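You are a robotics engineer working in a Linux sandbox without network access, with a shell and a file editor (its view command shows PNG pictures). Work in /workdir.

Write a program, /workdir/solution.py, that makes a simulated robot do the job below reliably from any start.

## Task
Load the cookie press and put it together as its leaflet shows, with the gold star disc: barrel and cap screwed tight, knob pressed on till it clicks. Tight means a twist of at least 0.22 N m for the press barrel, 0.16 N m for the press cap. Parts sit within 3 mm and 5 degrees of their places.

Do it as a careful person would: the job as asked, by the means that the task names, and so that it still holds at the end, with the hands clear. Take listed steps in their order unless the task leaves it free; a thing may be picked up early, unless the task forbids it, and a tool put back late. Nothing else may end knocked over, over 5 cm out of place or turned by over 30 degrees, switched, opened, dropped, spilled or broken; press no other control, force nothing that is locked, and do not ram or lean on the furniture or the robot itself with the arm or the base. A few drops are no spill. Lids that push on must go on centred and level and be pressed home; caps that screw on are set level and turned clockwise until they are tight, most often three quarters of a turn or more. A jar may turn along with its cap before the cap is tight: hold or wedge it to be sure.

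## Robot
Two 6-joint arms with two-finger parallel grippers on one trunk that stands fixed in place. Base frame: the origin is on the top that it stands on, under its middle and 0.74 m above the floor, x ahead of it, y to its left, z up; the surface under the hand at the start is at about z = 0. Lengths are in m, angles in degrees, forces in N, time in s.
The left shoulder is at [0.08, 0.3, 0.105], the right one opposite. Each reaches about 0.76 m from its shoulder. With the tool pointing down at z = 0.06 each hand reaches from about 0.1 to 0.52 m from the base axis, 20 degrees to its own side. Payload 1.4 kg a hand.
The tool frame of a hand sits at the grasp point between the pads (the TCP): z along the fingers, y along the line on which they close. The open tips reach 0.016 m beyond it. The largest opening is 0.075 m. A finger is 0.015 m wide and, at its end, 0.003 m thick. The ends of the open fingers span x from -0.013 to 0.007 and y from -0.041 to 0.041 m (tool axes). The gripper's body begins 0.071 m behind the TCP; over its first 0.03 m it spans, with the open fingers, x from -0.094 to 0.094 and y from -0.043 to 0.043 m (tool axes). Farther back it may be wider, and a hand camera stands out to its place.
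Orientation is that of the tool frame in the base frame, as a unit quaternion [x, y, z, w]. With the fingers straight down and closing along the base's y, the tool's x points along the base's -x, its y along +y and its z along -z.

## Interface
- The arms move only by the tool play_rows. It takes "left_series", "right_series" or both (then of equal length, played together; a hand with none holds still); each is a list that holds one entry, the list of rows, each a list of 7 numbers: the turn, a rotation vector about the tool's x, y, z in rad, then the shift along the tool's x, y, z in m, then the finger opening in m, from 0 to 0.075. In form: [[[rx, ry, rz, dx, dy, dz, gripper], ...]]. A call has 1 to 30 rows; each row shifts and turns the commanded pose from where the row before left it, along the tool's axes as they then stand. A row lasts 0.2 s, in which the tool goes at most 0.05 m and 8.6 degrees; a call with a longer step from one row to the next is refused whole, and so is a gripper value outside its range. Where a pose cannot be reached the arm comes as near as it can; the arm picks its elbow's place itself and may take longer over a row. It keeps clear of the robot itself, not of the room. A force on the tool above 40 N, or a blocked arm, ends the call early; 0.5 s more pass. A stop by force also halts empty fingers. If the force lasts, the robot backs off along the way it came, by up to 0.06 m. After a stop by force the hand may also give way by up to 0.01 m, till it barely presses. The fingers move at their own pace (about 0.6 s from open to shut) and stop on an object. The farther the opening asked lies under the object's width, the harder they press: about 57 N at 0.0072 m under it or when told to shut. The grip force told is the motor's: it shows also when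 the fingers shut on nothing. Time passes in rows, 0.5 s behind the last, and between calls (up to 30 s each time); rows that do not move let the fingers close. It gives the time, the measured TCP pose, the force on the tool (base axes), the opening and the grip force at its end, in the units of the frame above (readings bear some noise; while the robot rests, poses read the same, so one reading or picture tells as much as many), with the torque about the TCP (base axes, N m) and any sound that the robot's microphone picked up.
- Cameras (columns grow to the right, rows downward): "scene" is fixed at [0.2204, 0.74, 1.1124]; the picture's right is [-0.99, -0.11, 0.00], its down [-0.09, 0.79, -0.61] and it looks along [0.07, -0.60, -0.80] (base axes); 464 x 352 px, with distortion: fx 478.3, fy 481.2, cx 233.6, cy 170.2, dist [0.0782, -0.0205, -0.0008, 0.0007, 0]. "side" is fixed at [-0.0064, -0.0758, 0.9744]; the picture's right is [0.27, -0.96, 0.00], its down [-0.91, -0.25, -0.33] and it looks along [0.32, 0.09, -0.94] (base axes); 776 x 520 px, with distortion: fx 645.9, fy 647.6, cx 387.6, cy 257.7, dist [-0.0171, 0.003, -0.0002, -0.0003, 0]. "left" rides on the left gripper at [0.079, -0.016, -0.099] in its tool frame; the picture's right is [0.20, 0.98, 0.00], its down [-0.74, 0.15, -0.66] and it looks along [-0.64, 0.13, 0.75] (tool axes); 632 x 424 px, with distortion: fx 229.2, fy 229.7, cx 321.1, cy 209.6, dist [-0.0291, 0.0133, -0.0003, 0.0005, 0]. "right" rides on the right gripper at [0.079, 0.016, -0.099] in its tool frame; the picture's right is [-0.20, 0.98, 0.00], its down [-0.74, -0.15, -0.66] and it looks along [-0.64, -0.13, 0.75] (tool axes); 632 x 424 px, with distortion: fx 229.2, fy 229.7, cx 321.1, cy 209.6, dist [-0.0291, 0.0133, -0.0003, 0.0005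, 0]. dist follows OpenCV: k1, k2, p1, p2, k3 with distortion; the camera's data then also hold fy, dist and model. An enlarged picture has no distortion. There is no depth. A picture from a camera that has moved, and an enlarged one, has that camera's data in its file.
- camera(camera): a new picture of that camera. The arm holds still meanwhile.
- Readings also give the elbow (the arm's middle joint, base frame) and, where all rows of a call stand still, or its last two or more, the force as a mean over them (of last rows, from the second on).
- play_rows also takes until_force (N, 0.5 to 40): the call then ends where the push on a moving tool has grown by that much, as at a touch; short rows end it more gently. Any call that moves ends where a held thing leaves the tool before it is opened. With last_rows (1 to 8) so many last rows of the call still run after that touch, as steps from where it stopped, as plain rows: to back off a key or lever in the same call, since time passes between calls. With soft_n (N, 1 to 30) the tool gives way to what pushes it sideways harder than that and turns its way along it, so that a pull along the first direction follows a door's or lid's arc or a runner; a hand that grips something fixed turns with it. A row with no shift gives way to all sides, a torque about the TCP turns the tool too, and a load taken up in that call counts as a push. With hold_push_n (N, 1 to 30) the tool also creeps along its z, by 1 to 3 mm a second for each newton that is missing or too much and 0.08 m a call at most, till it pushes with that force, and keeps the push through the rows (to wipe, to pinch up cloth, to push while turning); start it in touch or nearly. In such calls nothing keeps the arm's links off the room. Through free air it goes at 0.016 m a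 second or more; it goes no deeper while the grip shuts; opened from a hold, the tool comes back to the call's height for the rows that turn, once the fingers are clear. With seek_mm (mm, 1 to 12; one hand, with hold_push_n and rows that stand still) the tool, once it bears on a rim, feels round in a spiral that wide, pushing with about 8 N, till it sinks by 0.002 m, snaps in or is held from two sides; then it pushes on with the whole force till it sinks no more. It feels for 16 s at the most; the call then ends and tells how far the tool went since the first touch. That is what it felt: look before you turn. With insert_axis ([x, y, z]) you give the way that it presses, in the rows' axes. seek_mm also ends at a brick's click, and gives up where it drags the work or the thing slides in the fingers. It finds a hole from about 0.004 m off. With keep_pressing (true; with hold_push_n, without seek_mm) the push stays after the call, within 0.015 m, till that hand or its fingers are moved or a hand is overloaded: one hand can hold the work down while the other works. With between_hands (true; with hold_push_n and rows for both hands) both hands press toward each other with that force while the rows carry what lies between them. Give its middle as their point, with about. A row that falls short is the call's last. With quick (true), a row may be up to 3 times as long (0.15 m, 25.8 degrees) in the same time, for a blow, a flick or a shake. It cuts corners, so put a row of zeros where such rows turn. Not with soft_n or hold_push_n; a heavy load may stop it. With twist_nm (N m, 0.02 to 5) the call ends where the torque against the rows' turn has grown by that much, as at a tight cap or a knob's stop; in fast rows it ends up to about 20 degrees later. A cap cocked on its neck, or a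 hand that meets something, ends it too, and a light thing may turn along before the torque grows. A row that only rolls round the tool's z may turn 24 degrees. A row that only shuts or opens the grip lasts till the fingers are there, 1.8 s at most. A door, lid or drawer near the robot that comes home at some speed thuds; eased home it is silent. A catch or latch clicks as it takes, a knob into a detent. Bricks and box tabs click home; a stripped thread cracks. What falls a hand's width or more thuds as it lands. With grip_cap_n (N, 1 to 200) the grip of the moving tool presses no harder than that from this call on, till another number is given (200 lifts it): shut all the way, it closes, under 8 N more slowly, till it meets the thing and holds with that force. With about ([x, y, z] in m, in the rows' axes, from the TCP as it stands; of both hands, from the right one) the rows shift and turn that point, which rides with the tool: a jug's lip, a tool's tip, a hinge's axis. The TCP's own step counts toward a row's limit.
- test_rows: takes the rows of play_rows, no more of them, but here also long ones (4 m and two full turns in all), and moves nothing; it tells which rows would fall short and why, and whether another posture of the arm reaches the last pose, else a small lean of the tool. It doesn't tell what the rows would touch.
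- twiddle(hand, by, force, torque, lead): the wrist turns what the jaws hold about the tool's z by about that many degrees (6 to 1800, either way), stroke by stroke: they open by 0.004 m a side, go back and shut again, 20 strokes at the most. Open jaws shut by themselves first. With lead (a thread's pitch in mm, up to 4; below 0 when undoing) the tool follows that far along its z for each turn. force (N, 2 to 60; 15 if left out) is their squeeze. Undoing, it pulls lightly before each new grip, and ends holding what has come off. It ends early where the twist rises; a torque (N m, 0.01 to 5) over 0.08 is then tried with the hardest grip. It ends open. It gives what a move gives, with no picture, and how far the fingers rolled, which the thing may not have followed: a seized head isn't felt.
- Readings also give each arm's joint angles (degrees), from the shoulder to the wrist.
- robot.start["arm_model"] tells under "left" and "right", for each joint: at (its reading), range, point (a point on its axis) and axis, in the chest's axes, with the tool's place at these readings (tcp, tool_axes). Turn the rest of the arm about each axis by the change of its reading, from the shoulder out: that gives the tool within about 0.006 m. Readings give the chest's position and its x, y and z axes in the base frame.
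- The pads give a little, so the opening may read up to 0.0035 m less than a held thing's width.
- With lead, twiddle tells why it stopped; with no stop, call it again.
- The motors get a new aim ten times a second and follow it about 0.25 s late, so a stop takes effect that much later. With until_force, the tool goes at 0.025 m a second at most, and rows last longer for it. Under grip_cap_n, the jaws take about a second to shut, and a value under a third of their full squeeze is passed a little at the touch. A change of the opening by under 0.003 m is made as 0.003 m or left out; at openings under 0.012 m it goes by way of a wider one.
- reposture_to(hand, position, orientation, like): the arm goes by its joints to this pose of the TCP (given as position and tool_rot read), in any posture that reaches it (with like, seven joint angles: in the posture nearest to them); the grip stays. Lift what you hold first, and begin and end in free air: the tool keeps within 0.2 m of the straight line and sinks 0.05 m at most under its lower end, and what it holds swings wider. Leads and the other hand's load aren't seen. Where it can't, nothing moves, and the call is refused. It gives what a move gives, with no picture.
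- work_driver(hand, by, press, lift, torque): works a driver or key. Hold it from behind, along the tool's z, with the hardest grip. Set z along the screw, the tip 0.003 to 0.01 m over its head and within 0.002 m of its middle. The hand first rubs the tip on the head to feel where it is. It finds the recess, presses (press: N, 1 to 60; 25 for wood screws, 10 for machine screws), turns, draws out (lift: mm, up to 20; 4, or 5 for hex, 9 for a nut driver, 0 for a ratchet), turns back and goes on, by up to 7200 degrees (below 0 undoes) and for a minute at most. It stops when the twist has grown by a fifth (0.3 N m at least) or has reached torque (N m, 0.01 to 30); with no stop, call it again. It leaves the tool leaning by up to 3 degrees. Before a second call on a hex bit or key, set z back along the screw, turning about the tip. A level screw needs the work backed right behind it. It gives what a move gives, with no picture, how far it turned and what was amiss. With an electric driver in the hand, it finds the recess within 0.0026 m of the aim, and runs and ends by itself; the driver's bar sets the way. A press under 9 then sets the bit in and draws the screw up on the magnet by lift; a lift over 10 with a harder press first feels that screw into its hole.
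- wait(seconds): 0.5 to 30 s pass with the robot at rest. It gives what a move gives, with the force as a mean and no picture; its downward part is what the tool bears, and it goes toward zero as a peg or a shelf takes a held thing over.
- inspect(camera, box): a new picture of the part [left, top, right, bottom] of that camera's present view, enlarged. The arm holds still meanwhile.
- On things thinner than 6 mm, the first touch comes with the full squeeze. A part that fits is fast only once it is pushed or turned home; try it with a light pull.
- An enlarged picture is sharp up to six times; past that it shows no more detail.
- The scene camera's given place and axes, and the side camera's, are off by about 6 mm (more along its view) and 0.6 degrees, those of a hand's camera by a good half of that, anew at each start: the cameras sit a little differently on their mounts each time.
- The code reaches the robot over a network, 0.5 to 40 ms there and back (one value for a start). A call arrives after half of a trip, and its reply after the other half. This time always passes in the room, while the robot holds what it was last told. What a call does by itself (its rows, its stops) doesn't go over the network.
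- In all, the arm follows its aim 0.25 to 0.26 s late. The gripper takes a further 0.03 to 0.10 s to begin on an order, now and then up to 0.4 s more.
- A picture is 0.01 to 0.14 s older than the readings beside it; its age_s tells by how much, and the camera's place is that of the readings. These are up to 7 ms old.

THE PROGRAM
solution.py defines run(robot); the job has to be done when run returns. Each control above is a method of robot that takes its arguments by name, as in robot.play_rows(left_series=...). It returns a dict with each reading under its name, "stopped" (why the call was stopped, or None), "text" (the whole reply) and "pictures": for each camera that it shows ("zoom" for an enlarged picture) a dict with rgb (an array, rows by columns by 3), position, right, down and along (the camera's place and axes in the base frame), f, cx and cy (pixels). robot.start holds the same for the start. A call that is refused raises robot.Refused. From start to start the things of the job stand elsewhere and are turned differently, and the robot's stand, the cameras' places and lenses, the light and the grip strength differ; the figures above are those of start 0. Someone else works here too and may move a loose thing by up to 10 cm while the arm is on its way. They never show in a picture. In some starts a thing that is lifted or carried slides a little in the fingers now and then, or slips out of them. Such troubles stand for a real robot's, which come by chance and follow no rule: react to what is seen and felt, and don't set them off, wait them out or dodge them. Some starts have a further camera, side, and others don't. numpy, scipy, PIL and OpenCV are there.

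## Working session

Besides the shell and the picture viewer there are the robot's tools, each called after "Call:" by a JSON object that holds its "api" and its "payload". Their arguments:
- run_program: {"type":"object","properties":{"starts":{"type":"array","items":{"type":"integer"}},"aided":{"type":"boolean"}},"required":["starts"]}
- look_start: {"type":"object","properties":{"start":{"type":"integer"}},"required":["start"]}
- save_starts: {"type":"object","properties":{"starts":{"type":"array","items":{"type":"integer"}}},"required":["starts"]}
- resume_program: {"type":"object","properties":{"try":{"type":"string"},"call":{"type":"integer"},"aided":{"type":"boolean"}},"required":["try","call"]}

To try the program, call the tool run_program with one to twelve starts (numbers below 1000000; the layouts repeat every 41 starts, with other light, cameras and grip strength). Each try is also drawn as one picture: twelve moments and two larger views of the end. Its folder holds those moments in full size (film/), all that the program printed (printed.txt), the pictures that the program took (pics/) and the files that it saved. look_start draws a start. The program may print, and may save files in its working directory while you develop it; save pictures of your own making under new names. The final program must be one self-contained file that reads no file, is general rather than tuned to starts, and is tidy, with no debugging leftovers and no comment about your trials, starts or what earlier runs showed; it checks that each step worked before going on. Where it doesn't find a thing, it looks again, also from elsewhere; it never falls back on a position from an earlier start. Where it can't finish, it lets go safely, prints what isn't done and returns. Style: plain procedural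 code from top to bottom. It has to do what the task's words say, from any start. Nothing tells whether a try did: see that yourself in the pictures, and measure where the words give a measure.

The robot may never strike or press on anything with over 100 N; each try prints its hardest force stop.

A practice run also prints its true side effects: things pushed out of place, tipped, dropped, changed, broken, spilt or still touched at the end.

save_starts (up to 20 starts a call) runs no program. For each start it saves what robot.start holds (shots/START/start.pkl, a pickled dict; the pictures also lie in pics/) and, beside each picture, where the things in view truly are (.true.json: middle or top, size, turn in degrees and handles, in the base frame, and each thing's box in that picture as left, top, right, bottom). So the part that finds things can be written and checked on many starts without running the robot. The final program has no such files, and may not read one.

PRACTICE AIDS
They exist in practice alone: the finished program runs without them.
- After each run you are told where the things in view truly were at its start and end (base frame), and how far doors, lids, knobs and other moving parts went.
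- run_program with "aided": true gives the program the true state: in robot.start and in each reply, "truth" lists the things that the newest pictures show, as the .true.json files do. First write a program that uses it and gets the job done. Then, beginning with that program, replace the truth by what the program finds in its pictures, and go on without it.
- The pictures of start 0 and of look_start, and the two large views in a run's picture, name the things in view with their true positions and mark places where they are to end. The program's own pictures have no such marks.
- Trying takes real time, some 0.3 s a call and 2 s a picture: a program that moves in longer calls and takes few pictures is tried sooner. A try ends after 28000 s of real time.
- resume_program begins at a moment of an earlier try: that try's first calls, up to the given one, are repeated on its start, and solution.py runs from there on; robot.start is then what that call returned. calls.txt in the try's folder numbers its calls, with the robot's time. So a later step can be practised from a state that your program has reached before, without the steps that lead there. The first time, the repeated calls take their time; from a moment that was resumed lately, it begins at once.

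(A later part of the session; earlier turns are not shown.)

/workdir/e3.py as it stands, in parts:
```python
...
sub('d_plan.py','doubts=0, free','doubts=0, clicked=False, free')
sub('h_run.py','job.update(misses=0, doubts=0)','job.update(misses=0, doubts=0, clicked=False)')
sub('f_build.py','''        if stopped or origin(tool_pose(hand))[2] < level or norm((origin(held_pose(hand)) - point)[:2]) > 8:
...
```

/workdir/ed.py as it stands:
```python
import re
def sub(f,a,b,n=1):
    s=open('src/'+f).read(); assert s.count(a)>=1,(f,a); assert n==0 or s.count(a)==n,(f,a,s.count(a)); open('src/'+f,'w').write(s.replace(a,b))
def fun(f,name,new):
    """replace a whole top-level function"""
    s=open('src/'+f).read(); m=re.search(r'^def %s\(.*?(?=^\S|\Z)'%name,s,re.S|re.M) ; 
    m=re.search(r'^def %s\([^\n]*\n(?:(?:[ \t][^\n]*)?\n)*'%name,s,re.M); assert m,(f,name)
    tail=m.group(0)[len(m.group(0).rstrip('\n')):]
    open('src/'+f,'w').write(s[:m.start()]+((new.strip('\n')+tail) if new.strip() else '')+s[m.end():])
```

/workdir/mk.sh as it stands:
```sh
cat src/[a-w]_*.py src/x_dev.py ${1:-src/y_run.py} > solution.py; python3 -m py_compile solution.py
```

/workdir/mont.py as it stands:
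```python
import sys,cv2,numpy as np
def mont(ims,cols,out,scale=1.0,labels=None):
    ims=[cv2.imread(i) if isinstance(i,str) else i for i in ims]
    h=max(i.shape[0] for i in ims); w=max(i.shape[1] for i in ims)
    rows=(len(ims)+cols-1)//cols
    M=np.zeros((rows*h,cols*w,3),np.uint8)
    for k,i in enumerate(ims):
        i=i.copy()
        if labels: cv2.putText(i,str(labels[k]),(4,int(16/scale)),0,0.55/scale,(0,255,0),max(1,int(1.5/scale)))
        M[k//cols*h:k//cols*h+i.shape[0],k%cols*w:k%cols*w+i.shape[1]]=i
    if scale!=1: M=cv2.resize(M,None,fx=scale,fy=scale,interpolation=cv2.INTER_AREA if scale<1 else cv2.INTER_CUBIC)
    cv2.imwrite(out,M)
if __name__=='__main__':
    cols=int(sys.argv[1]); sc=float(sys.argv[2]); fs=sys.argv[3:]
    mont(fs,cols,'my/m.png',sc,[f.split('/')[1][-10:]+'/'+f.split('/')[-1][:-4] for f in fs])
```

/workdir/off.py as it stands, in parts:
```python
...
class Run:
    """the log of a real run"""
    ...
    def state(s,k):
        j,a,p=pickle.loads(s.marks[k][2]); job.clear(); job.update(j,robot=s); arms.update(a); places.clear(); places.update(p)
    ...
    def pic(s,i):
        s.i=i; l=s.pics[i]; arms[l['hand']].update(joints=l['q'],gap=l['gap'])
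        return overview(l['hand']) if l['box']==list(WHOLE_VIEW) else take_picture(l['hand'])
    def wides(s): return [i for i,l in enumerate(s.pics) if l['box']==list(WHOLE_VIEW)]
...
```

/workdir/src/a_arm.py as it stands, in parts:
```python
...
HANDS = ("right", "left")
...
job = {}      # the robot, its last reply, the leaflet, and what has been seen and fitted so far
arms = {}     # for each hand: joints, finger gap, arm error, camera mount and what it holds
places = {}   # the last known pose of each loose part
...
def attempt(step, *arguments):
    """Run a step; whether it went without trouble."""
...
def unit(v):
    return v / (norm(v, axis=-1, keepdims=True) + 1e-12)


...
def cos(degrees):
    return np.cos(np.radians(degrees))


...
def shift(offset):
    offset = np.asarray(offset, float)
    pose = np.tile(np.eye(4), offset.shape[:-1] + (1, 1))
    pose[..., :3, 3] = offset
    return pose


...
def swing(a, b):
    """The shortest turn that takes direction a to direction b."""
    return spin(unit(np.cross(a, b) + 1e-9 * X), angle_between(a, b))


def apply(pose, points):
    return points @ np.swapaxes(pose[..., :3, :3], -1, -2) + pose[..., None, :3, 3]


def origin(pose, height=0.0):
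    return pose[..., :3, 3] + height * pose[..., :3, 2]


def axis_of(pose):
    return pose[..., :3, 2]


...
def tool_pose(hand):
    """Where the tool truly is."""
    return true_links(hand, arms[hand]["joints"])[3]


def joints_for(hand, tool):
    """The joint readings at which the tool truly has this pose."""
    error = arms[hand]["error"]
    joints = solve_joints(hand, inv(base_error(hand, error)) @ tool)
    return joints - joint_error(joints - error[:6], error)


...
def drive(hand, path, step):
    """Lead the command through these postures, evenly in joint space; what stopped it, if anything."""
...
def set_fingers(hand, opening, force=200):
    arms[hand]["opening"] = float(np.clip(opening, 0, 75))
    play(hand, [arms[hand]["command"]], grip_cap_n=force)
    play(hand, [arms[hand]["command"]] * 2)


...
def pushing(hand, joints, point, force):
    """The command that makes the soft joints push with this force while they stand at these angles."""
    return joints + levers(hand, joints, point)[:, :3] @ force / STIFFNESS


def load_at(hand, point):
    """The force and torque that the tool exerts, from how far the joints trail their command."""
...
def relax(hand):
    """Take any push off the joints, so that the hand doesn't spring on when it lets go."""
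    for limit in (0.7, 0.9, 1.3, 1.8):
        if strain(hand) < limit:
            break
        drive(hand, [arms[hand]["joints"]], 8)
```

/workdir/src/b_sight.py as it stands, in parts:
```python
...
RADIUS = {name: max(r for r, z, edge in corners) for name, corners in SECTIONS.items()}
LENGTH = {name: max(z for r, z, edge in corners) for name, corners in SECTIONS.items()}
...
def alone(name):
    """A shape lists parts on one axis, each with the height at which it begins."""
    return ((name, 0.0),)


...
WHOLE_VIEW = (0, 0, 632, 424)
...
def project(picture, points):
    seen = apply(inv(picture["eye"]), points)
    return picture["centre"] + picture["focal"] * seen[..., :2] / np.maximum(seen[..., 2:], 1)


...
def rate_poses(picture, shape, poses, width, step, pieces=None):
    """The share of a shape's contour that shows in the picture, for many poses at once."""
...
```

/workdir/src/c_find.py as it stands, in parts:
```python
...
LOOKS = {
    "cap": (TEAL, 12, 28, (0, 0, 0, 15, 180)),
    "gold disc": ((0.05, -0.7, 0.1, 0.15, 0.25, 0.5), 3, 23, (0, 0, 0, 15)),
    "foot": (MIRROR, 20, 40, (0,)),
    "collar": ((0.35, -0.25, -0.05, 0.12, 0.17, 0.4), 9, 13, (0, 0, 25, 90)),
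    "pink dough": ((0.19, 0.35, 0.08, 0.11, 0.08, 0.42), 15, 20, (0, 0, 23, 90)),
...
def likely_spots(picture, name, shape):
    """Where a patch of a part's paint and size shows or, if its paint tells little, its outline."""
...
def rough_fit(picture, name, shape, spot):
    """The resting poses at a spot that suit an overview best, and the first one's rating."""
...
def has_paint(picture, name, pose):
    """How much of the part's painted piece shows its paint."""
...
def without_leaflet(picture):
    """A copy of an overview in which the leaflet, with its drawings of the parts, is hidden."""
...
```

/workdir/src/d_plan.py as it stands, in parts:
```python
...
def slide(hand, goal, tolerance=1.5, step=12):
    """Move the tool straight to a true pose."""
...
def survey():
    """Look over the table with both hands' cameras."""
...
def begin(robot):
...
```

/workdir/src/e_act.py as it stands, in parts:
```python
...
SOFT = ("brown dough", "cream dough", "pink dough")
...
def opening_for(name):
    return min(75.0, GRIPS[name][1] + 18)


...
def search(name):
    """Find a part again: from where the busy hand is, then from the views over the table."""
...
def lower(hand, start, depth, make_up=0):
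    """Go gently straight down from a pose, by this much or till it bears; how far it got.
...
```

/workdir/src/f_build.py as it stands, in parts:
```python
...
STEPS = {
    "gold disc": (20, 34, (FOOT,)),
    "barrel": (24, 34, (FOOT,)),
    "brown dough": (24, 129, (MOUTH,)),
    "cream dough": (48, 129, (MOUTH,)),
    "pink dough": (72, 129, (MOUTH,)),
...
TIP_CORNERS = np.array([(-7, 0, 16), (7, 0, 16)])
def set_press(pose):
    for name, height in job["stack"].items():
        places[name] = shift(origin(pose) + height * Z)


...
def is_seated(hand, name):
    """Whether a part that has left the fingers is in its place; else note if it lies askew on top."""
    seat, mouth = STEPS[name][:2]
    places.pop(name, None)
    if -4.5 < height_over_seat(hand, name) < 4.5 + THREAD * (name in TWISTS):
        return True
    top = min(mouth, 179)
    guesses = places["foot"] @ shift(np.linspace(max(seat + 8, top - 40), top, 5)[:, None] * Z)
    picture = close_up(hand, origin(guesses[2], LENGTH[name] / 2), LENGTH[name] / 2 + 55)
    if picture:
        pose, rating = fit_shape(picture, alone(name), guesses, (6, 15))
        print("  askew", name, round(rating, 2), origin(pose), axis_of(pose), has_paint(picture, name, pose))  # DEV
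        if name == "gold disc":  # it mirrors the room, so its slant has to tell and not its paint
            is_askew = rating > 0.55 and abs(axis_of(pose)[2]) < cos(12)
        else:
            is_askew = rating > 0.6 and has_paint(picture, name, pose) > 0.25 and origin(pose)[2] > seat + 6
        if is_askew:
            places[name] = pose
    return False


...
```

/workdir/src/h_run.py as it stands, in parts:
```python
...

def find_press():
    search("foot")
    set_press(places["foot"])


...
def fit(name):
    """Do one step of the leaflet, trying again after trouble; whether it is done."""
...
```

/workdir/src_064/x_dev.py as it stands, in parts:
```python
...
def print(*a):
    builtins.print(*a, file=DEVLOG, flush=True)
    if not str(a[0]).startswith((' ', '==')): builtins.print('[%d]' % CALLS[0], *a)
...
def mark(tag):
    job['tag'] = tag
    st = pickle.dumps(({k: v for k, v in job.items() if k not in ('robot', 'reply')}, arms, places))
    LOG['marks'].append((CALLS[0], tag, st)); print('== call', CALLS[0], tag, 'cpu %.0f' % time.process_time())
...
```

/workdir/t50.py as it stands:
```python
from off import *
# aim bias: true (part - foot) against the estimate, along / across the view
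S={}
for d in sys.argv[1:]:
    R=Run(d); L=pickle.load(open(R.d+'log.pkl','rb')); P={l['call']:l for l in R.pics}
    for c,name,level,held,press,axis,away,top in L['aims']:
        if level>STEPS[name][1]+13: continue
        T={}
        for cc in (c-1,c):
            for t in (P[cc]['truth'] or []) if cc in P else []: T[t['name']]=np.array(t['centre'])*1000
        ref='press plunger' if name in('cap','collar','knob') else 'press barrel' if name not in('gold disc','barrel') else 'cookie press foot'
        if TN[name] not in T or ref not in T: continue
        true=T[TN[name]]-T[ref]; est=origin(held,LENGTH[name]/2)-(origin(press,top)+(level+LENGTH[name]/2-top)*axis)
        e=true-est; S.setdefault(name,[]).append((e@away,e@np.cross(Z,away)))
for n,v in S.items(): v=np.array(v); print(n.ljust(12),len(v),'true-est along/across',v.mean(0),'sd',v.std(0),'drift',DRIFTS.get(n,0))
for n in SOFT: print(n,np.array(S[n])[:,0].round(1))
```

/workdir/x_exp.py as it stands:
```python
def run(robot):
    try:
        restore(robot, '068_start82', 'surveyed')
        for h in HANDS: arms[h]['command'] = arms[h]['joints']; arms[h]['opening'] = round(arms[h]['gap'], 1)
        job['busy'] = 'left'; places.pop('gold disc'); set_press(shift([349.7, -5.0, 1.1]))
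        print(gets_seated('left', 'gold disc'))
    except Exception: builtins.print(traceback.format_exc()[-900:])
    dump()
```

Call:
{"api": "resume_program", "payload": {"try": "068_start82", "call": 168}}

```text
start 82: the program ran to its end; ended at 242 s after 92 calls; force stops 0; side effects: none; picture: runs/070_start82/film.png
truly, at the start (base frame, m): cookie press foot middle [0.348, -0.004, 0.017], turned -41.0 degrees; gold star disc middle [0.355, 0.18, 0.02], turned -90.0 degrees; brown dough round middle [0.489, 0.265, 0.019], turned -69.0 degrees; cream dough round middle [0.387, 0.241, 0.022], turned -175.0 degrees; pink dough round middle [0.454, -0.054, 0.012], turned -29.0 degrees; press plunger middle [0.492, -0.292, 0.042], turned 124.0 degrees; orange stop collar middle [0.313, -0.225, 0.017], turned -96.0 degrees; press barrel middle [0.426, -0.222, 0.036], turned 176.0 degrees; press cap middle [0.341, -0.157, 0.018], turned 19.0 degrees; plunger knob middle [0.241, -0.082, 0.015], turned 135.0 degrees; dough board middle [0.355, 0.22, 0.009], turned -90.0 degrees; black cross disc middle [0.437, 0.18, 0.02], turned -90.0 degrees; press parts board middle [0.349, -0.182, 0.005], turned -90.0 degrees; cookie press leaflet middle [0.608, -0.014, 0.133], turned -92.0 degrees
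truly, at the end (base frame, m): cookie press foot middle [0.347, -0.003, 0.017], turned -41.0 degrees; gold star disc middle [0.349, -0.004, 0.028], turned -150.0 degrees; brown dough round middle [0.489, 0.265, 0.019], turned -69.0 degrees; cream dough round middle [0.387, 0.241, 0.022], turned -175.0 degrees; pink dough round middle [0.454, -0.054, 0.012], turned -29.0 degrees; press plunger middle [0.492, -0.292, 0.042], turned 124.0 degrees; orange stop collar middle [0.313, -0.225, 0.017], turned -96.0 degrees; press barrel middle [0.426, -0.222, 0.036], turned 176.0 degrees; press cap middle [0.341, -0.157, 0.018], turned 19.0 degrees; plunger knob middle [0.241, -0.082, 0.015], turned 135.0 degrees; silver sun disc middle [0.273, 0.18, 0.02], turned -90.0 degrees; black cross disc middle [0.437, 0.18, 0.02], turned -90.0 degrees; press parts board middle [0.349, -0.182, 0.005], turned -90.0 degrees; dough board middle [0.355, 0.22, 0.009], turned -90.0 degrees; cookie press leaflet middle [0.608, -0.014, 0.133], turned -92.0 degrees; yellow t-shirt middle [0.147, -0.794, 0.026], its own corners (two of the hem, then the upper outer ends) [[0.033, -0.815, 0.002], [0.114, -0.815, 0.001], [0.165, -0.737, 0.004], [0.151, -0.799, 0.027]], the middle of its top edge [0.058, -0.759, 0.004], 23% lying open
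[220] False
```

```bash
cd /workdir; cat runs/070_start82/dev.txt | cut -c1-200
```

```text
  height gold disc [349.68  -5.     1.81] rest 0.84 0.43 [0. 0.] part 0.29 0.16 [-1.   2.5]
  askew gold disc 0.69 [352.73  -6.97  28.01] [-0.21  0.16  0.97] 0.95820487
  lower 12.0 [ 0.62 -0.97 -6.03] [ 0.23 -0.64 -2.74  0.04 -0.04  0.06] 0.0
  nudged [-1.43 -0.04 -6.82] [-0.87  0.64 -1.2   0.02 -0.06  0.07]
  height gold disc [347.77  -4.87   1.29] rest 0.85 0.44 [0. 0.] part 0.33 0.17 [-1.5  4.5]
  askew gold disc 0.69 [351.    -6.91  27.3 ] [-0.21  0.15  0.97] 0.95758665
  lower 12.0 [ 0.97 -0.02 -4.96] [ 0.55 -1.01 -4.18 -0.02 -0.06  0.02] 0.0
  nudged [-2.7   2.11 -5.05] [-0.5   0.04 -2.27  0.01 -0.07  0.04]
  height gold disc [347.6   -4.95   1.02] rest 0.84 0.43 [0. 0.] part 0.29 0.17 [-0.5  5. ]
  askew gold disc 0.69 [350.64  -7.08  27.16] [-0.2   0.16  0.97] 0.95726246
  lower 12.0 [ 1.02  0.03 -4.54] [ 0.42 -1.1  -4.17  0.04 -0.06  0.07] 0.0
  nudged [-4.36  4.23 -6.18] [-0.28 -0.12 -2.07  0.01 -0.05  0.04]
  height gold disc [348.77  -3.98   1.3 ] rest 0.83 0.44 [0. 0.] part 0.33 0.18 [-1.5  5. ]
  askew gold disc 0.7 [351.65  -6.1   27.54] [-0.2   0.17  0.97] 0.96359843
  lower 12.0 [ 1.27 -0.67 -6.87] [ 0.23 -0.75 -2.74  0.06  0.02  0.01] 0.0
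  nudged [ 0.56  0.81 -5.  ] [-1.12  0.64 -1.39  0.08  0.    0.02]
  height gold disc [348.55  -4.09   1.14] rest 0.84 0.45 [0. 0.] part 0.33 0.18 [-1.5  5. ]
  askew gold disc 0.69 [351.56  -6.27  27.17] [-0.2   0.16  0.97] 0.95185393
False
```

```bash
cd /workdir; cat > e6.py <<'EOF'
from ed import *
fun('f_build.py','nudge','''
def nudge(hand, name):
    """With shut fingers, right a part that lies aslant in the mouth: dough tips upright when it is
    stroked toward its high side, and the disc slips off the rim when that side is pressed."""
    pose = places.pop(name)
    axis = axis_of(pose) * np.sign(axis_of(pose)[2])
    uphill = unit(Z - axis[2] * axis)
    outward = unit(uphill * [1, 1, 0])
    touch = origin(pose, LENGTH[name] / 2) + LENGTH[name] / 2 * axis
    touch += (0.5 if name in SOFT else 0.8) * RADIUS[name] * uphill
    set_fingers(hand, 0, 20)
    tool = tool_pose(hand)
    tips = apply(tool, TIP_CORNERS)
    start = shift(touch + 8 * Z - tips[tips[:, 2].argmin()]) @ tool
    slide(hand, shift(6 * Z) @ start, 2, 8)
    slide(hand, start, 1, 8)
    lower(hand, start, 12)
    if name in SOFT:
        drive(hand, [joints_for(hand, shift(9 * outward - 13 * Z) @ start)], 2)
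    else:
        drive(hand, [pushing(hand, arms[hand]["joints"], touch, -12 * Z - 3 * outward)], 3)
    print("  nudged", origin(tool_pose(hand)) - origin(start), load_at(hand, touch))  # DEV
    relax(hand)
    slide(hand, shift(6 * Z) @ start, 3)
    slide(hand, tool, 3)
    set_fingers(hand, opening_for(name))
''')
EOF
python3 e6.py; sh mk.sh x_exp.py
```

```text
(no output)
```

Call:
{"api": "resume_program", "payload": {"try": "068_start82", "call": 168}}

```text
start 82: the program ran to its end; ended at 259 s after 97 calls; force stops 1, the hardest at 40 N; side effects: none; picture: runs/071_start82/film.png
truly, at the start (base frame, m): cookie press foot middle [0.348, -0.004, 0.017], turned -41.0 degrees; gold star disc middle [0.355, 0.18, 0.02], turned -90.0 degrees; brown dough round middle [0.489, 0.265, 0.019], turned -69.0 degrees; cream dough round middle [0.387, 0.241, 0.022], turned -175.0 degrees; pink dough round middle [0.454, -0.054, 0.012], turned -29.0 degrees; press plunger middle [0.492, -0.292, 0.042], turned 124.0 degrees; orange stop collar middle [0.313, -0.225, 0.017], turned -96.0 degrees; press barrel middle [0.426, -0.222, 0.036], turned 176.0 degrees; press cap middle [0.341, -0.157, 0.018], turned 19.0 degrees; plunger knob middle [0.241, -0.082, 0.015], turned 135.0 degrees; dough board middle [0.355, 0.22, 0.009], turned -90.0 degrees; black cross disc middle [0.437, 0.18, 0.02], turned -90.0 degrees; press parts board middle [0.349, -0.182, 0.005], turned -90.0 degrees; cookie press leaflet middle [0.608, -0.014, 0.133], turned -92.0 degrees
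truly, at the end (base frame, m): cookie press foot middle [0.348, -0.004, 0.017], turned -41.0 degrees; gold star disc middle [0.349, -0.005, 0.022], turned -153.0 degrees; brown dough round middle [0.489, 0.265, 0.019], turned -69.0 degrees; cream dough round middle [0.387, 0.241, 0.022], turned -175.0 degrees; pink dough round middle [0.454, -0.054, 0.012], turned -29.0 degrees; press plunger middle [0.492, -0.292, 0.042], turned 124.0 degrees; orange stop collar middle [0.313, -0.225, 0.017], turned -96.0 degrees; press barrel middle [0.426, -0.222, 0.036], turned 176.0 degrees; press cap middle [0.341, -0.157, 0.018], turned 19.0 degrees; plunger knob middle [0.241, -0.082, 0.015], turned 135.0 degrees; silver sun disc middle [0.273, 0.18, 0.02], turned -90.0 degrees; black cross disc middle [0.437, 0.18, 0.02], turned -90.0 degrees; press parts board middle [0.349, -0.182, 0.005], turned -90.0 degrees; dough board middle [0.355, 0.22, 0.009], turned -90.0 degrees; cookie press leaflet middle [0.608, -0.014, 0.133], turned -92.0 degrees; yellow t-shirt middle [0.147, -0.794, 0.026], its own corners (two of the hem, then the upper outer ends) [[0.033, -0.815, 0.002], [0.114, -0.815, 0.001], [0.165, -0.737, 0.004], [0.151, -0.799, 0.027]], the middle of its top edge [0.058, -0.759, 0.004], 23% lying open
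[225] True
```

```bash
cd /workdir; cat runs/071_start82/dev.txt | cut -c1-200; grep -h -m1 -A2 "lower 11.0" runs/068_*/dev.txt | grep -A0 "stroke" | head -0; for f in runs/068_*/dev.txt; do grep -m1 "regrip" $f; done
```

```text
  height gold disc [349.68  -5.     1.81] rest 0.84 0.43 [0. 0.] part 0.29 0.16 [-1.   2.5]
  askew gold disc 0.69 [352.73  -6.97  28.01] [-0.21  0.16  0.97] 0.9583852
  lower 12.0 [ 0.56 -0.53 -4.13] [ 0.36 -0.71 -3.09  0.04 -0.02  0.03] -1.7
  nudged [-4.38  3.59 -8.66] [ -1.95   1.5  -10.8    0.06   0.01   0.05]
  height gold disc [348.71  -6.23   1.39] rest 0.83 0.43 [0. 0.] part 0.29 0.17 [0. 5.]
  askew gold disc 0.7 [351.26  -8.43  27.8 ] [-0.19  0.19  0.96] 0.9477611
  lower 12.0 [-0.32  0.12 -5.62] [ 0.7  -0.89 -3.97 -0.03 -0.02  0.01] 0.0
  nudged [-4.81  6.16 -9.35] [ -1.71   1.33 -11.31   0.06  -0.03   0.06]
  height gold disc [349.4   -5.16   1.1 ] rest 0.84 0.44 [0. 0.] part 0.28 0.17 [-1.  2.]
  askew gold disc 0.71 [351.71  -7.43  27.59] [-0.16  0.2   0.97] 0.94509184
  lower 12.0 [ 0.97  0.07 -5.41] [ 0.37 -1.13 -3.88  0.02 -0.08  0.06] 0.0
  nudged [-0.88  2.96 -7.54] [ -1.83   1.97 -11.37   0.06   0.02   0.03]
  height gold disc [349.51  -5.01   1.22] rest 0.84 0.44 [0. 0.] part 0.28 0.18 [0. 5.]
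  askew gold disc 0.7 [351.78  -7.35  27.76] [-0.16  0.2   0.97] 0.9439733
  lower 12.0 [-0.06  1.07 -9.18] [ 0.38 -0.92 -2.62  0.04 -0.04  0.05] 0.0
  [217] stopped in row 19 (left hand): the force on the tool passed its limit at 40 N (the readings are from after the stop); the commanded pose is now the measured one | stops so far: 1, the hardest 
  nudged [-10.42  11.39 -19.05] [ 0.  0.  0. -0.  0. -0.]
  height gold disc [349.43  -5.18   1.27] rest 0.86 0.49 [0. 0.] part 0.84 0.52 [0. 1.]
  hole 0.50
True
  regrip 0.63 [347.06  -5.29  30.66]
  regrip 0.58 [309.28 -76.85  28.96]
  regrip 0.62 [338.92  23.73  29.6 ]
  regrip 0.63 [386.76  33.37  32.5 ]
  regrip 0.69 [371.82  38.33  32.38]
  regrip 0.62 [312.56 -41.22  29.11]
  regrip 0.65 [394.57 -19.36  31.06]
  regrip 0.64 [246.44 -67.18  28.76]
  regrip 0.66 [256.92 -29.92  28.67]
  regrip 0.67 [283.35  -6.79  29.46]
  regrip 0.65 [328.62 -55.73  31.06]
  regrip 0.67 [ 349.21 -111.86   29.99]
```

```bash
cd /workdir; python3 - <<'EOF'
import re,glob,numpy as np
E=[]
for f in sorted(glob.glob('runs/04[0-4]_*/dev.txt')+glob.glob('runs/056_*/dev.txt')+glob.glob('runs/06[458]_*/dev.txt')):
    L=open(f).read().split('== call')[1].split('\n')
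    for i,l in enumerate(L):
        if l.startswith('  lower 1.') or l.startswith('  lower 0.'):
            v=lambda s:np.array(re.search(r'\[([^\]]*)\]',s)[1].split(),float)
            a=[x for x in L[:i] if x.startswith('  aim')][-1]
            E.append((np.linalg.norm(v(a)[:2]),np.linalg.norm((v(l)-v(a))[:2]),float(a.split()[1]),v(a)[2],f[5:17])); break
A=np.array([e[:4] for e in E]); print(len(E),'before',np.percentile(A[:,0],[50,90,100]).round(2),'after',np.percentile(A[:,1],[50,90,100]).round(2),'level',np.percentile(A[:,2],[0,50,100]).round(1),'dz',np.percentile(A[:,3],[0,50,100]))
print([(round(e[1],1),e[4]) for e in sorted(E,key=lambda e:-e[1])[:10]], [(round(e[1],1)) for e in E if 'start82' in e[4]])
EOF
python3 t50.py $(ls runs | grep "^0\(56\|64\)_") 2>&1 | grep -i "gold" | head -16
```

```text
58 before [0.68 1.04 1.18] after [1.04 2.07 3.18] level [37.3 40.  42.4] dz [-1.    0.19  1.36]
[(np.float64(3.2), '056_start41/'), (np.float64(2.8), '068_start83/'), (np.float64(2.6), '041_start44/'), (np.float64(2.6), '040_start23/'), (np.float64(2.3), '068_start84/'), (np.float64(2.1), '042_start10/'), (np.float64(2.0), '044_start27/'), (np.float64(1.9), '068_start85/'), (np.float64(1.8), '043_start21/'), (np.float64(1.8), '040_start3/d')] [np.float64(0.9)]
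gold disc    28 true-est along/across [0.24 0.1 ] sd [0.55 0.37] drift 0
```

```bash
cd /workdir; cat > e7.py <<'EOF'
from ed import *
import re
old=open('src_064/f_build.py').read()
fun('f_build.py','nudge',re.search(r'^def nudge\([^\n]*\n(?:(?:[ \t][^\n]*)?\n)*',old,re.M).group(0))
sub('f_build.py','''        if name == "gold disc":  # it mirrors the room, so its slant has to tell and not its paint
            is_askew = rating > 0.55 and abs(axis_of(pose)[2]) < cos(12)
        else:
            is_askew = rating > 0.6 and has_paint(picture, name, pose) > 0.25 and origin(pose)[2] > seat + 6
        if is_askew:
            places[name] = pose
    return False
''','''        shows = rating > 0.6 and has_paint(picture, name, pose) > 0.25
        if name != "gold disc":
            if shows and origin(pose)[2] > seat + 6:
                places[name] = pose
        elif abs(axis_of(pose)[2]) > cos(17):
            return shows  # a slight slant in the bore is pressed flat by the barrel
        elif rating > 0.55:  # at a steeper one it mirrors the room, so its paint tells nothing
            places[name] = pose
    return False
''')
EOF
python3 e7.py; sh mk.sh; python3 - <<'EOF'
import sys; sys.path.insert(0,'/workdir')
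from off import *
R=Run('068_start94'); print([(m[0],m[1]) for m in R.marks][:3])
R.state(0); print([(s[0],round(s[4],2)) for s in job['sightings'] if s[1]=='barrel'])
print([(i,l['call'],l['hand']) for i,l in enumerate(R.pics) if l['box']==list(WHOLE_VIEW)])
EOF
```

```text
[(131, 'surveyed'), (174, 'gold disc'), (498, 'barrel')]
[]
[(3, 15, 'right'), (15, 28, 'right'), (30, 44, 'right'), (40, 55, 'right'), (52, 69, 'right'), (57, 75, 'right'), (64, 90, 'left'), (70, 97, 'left'), (81, 109, 'left'), (89, 118, 'left'), (96, 126, 'left'), (99, 130, 'left'), (113, 175, 'right'), (114, 179, 'left'), (116, 182, 'left'), (117, 186, 'right'), (119, 190, 'right'), (120, 192, 'right'), (121, 196, 'left'), (122, 200, 'right'), (125, 205, 'right'), (126, 208, 'right'), (127, 211, 'left'), (128, 214, 'left'), (129, 216, 'left'), (130, 219, 'left'), (131, 221, 'left'), (133, 224, 'left'), (136, 229, 'left'), (137, 233, 'right'), (140, 237, 'right'), (143, 244, 'left'), (145, 249, 'right'), (147, 254, 'left'), (150, 259, 'left'), (152, 264, 'right'), (156, 269, 'right'), (160, 275, 'right'), (251, 769, 'right')]
```

```bash
cd /workdir; cat > t64.py <<'EOF'
from off import *
R=Run('068_start94'); R.state(1); job.update(misses=0,doubts=0,clicked=False)
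true=shift([537.9,-319.46,20.83])@swing(Z,unit(np.array([-0.8,0.59,0.13]))); ims=[]
for i in R.wides()[:12]+[137,140,145,152,156,160]:
    p=R.pic(i); px=project(p,origin(true,17)[None])[0]; d=norm(origin(true,17)-origin(p['eye']))
    if not (0<px[0]<p['rgb'].shape[1] and 0<px[1]<p['rgb'].shape[0]) or d>600: continue
    q=without_leaflet(p); out=[]
    for m in (0,1):
        job['misses']=m
        spots=[s for s in likely_spots(q,'barrel',alone('barrel')) if norm(project(q,s[None])[0]-px)<25]
        for s in spots[:1]:
            g,r=rough_fit(q,'barrel',alone('barrel'),s); out.append((m,round(float(r),2),round(float(has_paint(q,'barrel',g[0])),2),round(norm(origin(g[0],50)-origin(true,50)))))
    job['misses']=0
    print(i,p['hand'],px.round(),round(d),'paint %.2f'%has_paint(q,'barrel',true),'rate %.2f'%rate_poses(q,alone('barrel'),true[None],1.5,7)[0],out)
    x,y=int(px[0]),int(px[1]); im=np.uint8(p['rgb'][:,:,::-1]*(0.6+0.4*q['open'][...,None])); im=cv2.copyMakeBorder(im,90,90,90,90,0)[y:y+180,x:x+180]; ims.append(cv2.resize(im,None,fx=1.5,fy=1.5))
cv2.imwrite('my/m.png',np.hstack(ims[:5]))
EOF
python3 t64.py
```

```text
3 right [251. 308.] 537 paint 0.09 rate 0.42 [(1, 0.47, 0.35, 55)]
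40 right [284.  30.] 419 paint 0.19 rate 0.56 [(0, 0.57, 0.22, 4), (1, 0.56, 0.48, 2)]
52 right [233. 142.] 409 paint 0.24 rate 0.53 [(0, 0.56, 0.3, 6), (1, 0.56, 0.55, 2)]
57 right [148. 270.] 383 paint 0.24 rate 0.55 [(0, 0.6, 0.24, 4), (1, 0.6, 0.67, 12)]
70 left [180. 173.] 566 paint 0.13 rate 0.55 []
81 left [138. 157.] 511 paint 0.12 rate 0.53 []
145 right [250. 309.] 538 paint 0.00 rate 0.35 []
152 right [282.  32.] 420 paint 0.17 rate 0.56 [(0, 0.53, 0.19, 2), (1, 0.55, 0.41, 8)]
156 right [232. 142.] 411 paint 0.28 rate 0.55 [(0, 0.59, 0.37, 5), (1, 0.56, 0.46, 2)]
160 right [148. 268.] 385 paint 0.25 rate 0.38 [(0, 0.42, 0.68, 9), (1, 0.44, 0.86, 21)]
```

View /workdir/my/m.png

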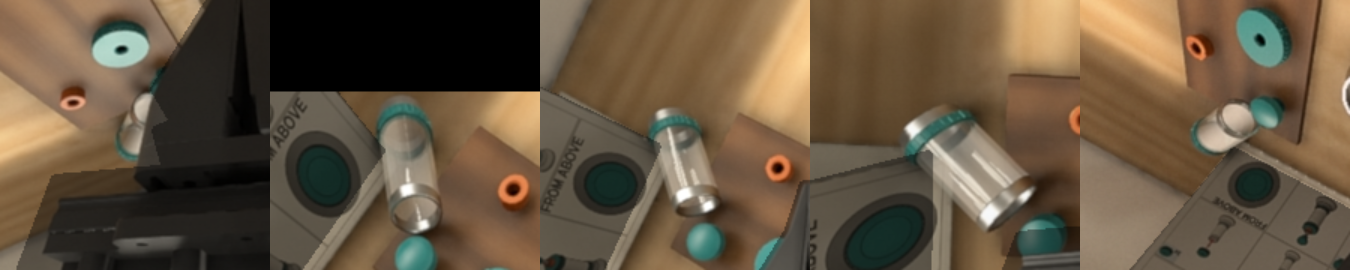

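```bash
cd /workdir; python3 - <<'EOF'
import sys; sys.path.insert(0,'/workdir')
from off import *
n=0
for d in sorted(glob.glob('runs/04[1-4]_*')+glob.glob('runs/056_*')+glob.glob('runs/06[458]_*')):
    d=d.split('/')[1]
    try: R=Run(d); R.state(0)
    except Exception as e: continue
    n+=1; miss=[k for k in LOOKS if k not in places]
    if miss or job['leaflet'] is None: print(d,miss,job['leaflet'] is None)
print(n)
EOF
```

```text
056_start68 ['brown dough'] False
065_start107 ['pink dough'] False
068_start94 ['barrel'] False
54
```

```bash
cd /workdir; cat > e8.py <<'EOF'
from ed import *
fun('h_run.py','run','''
def find_everything():
    """Survey the table, and search for what that has missed, so that the arms keep clear of it."""
    survey()
    for name in ("foot", *STEPS):
        job["misses"] = 1
        if name not in places:
            attempt(search, name)
    if "foot" not in places:
        search("foot")
    set_press(places["foot"])


def run(robot):
    begin(robot)
    to_do = list(STEPS)
    if attempt(find_everything):
        mark("surveyed")  # DEV
        while to_do and fit(to_do[0]):
            mark(to_do[0])  # DEV
            to_do.pop(0)
    for hand in sorted(HANDS, key=lambda hand: hand != job["busy"]):
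        attempt(park, hand)
    print("not done: " + ", ".join(to_do) if to_do else "the cookie press is loaded and put together")
''')
fun('h_run.py','find_press','')
sub('h_run.py','''    find_press()
    return False''','''    search("foot")
    set_press(places["foot"])
    return False''')
EOF
python3 e8.py; sh mk.sh; sed -n 1,60p src/h_run.py
```

```text
# ---------------------------------------------------------------- the job

def get_clear(hand, name):
    """Open the fingers and draw back or, with the part still in them, lift it off the press."""
    relax(hand)
    if name == "knob" and job["clicked"]:
        add_to_press(name)
    if arms[hand]["held"] and name not in job["stack"] and attempt(look_at_held, hand, (3, 8)):
        seat, mouth = STEPS[name][:2]
        bottom = origin(inv(places["foot"]) @ held_pose(hand))
        if name in TWISTS and norm(bottom[:2]) < 5 and bottom[2] < seat + THREAD + 2:
            add_to_press(name)  # its thread has caught, and it would take the press along
        elif not is_at_press(hand) or bottom[2] > mouth + 15 or comes_off(hand, mouth + 22 - bottom[2]):
            return
    arms[hand]["held"] = None
    set_fingers(hand, max(opening_for(name), arms[hand]["opening"]))
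    if clearance(hand, arms[hand]["joints"], arms[hand]["gap"]) < 20:
        draw_back(hand)


def is_at_press(hand):
    return norm((origin(tool_pose(hand)) - origin(places["foot"]))[:2]) < 80


def check_press(hand):
    """Make sure of where the press stands, and search for it if it has been moved."""
    shape = (CAP,) if "cap" in job["stack"] else (MOUTH,) if "barrel" in job["stack"] else (FOOT,)
    if attempt(look_at_press, hand, shape, 5):
        return True
    search("foot")
    set_press(places["foot"])
    return False


def visit_press(hand):
    for _ in range(2):
        view = cheapest(*approaches(hand, extent(tuple(job["stack"].items()))[1] + 10, (17, 24, 31, 38), (0,)))
        travel(hand, joints_for(hand, places["foot"] @ view @ shift(-STAND_OFF * Z)))
        if check_press(hand):
            return
    raise Trouble("the press is lost from sight")


def recover(name):
    """After trouble, get back to empty hands and see what has become of the press and the part."""
    hand = job["busy"]
    was_at_press = is_at_press(hand)
    attempt(get_clear, hand, name)
    if job["free"] != HANDS:
        attempt(let_go_of_rod)
    if arms[hand]["held"]:
        put_down(hand)
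    if was_at_press:
        visit_press(hand)
        if name not in places and gets_seated(hand, name):
            add_to_press(name)
            if name == "knob":  # it sits on the pin, but has not clicked
                del job["stack"][name]
```

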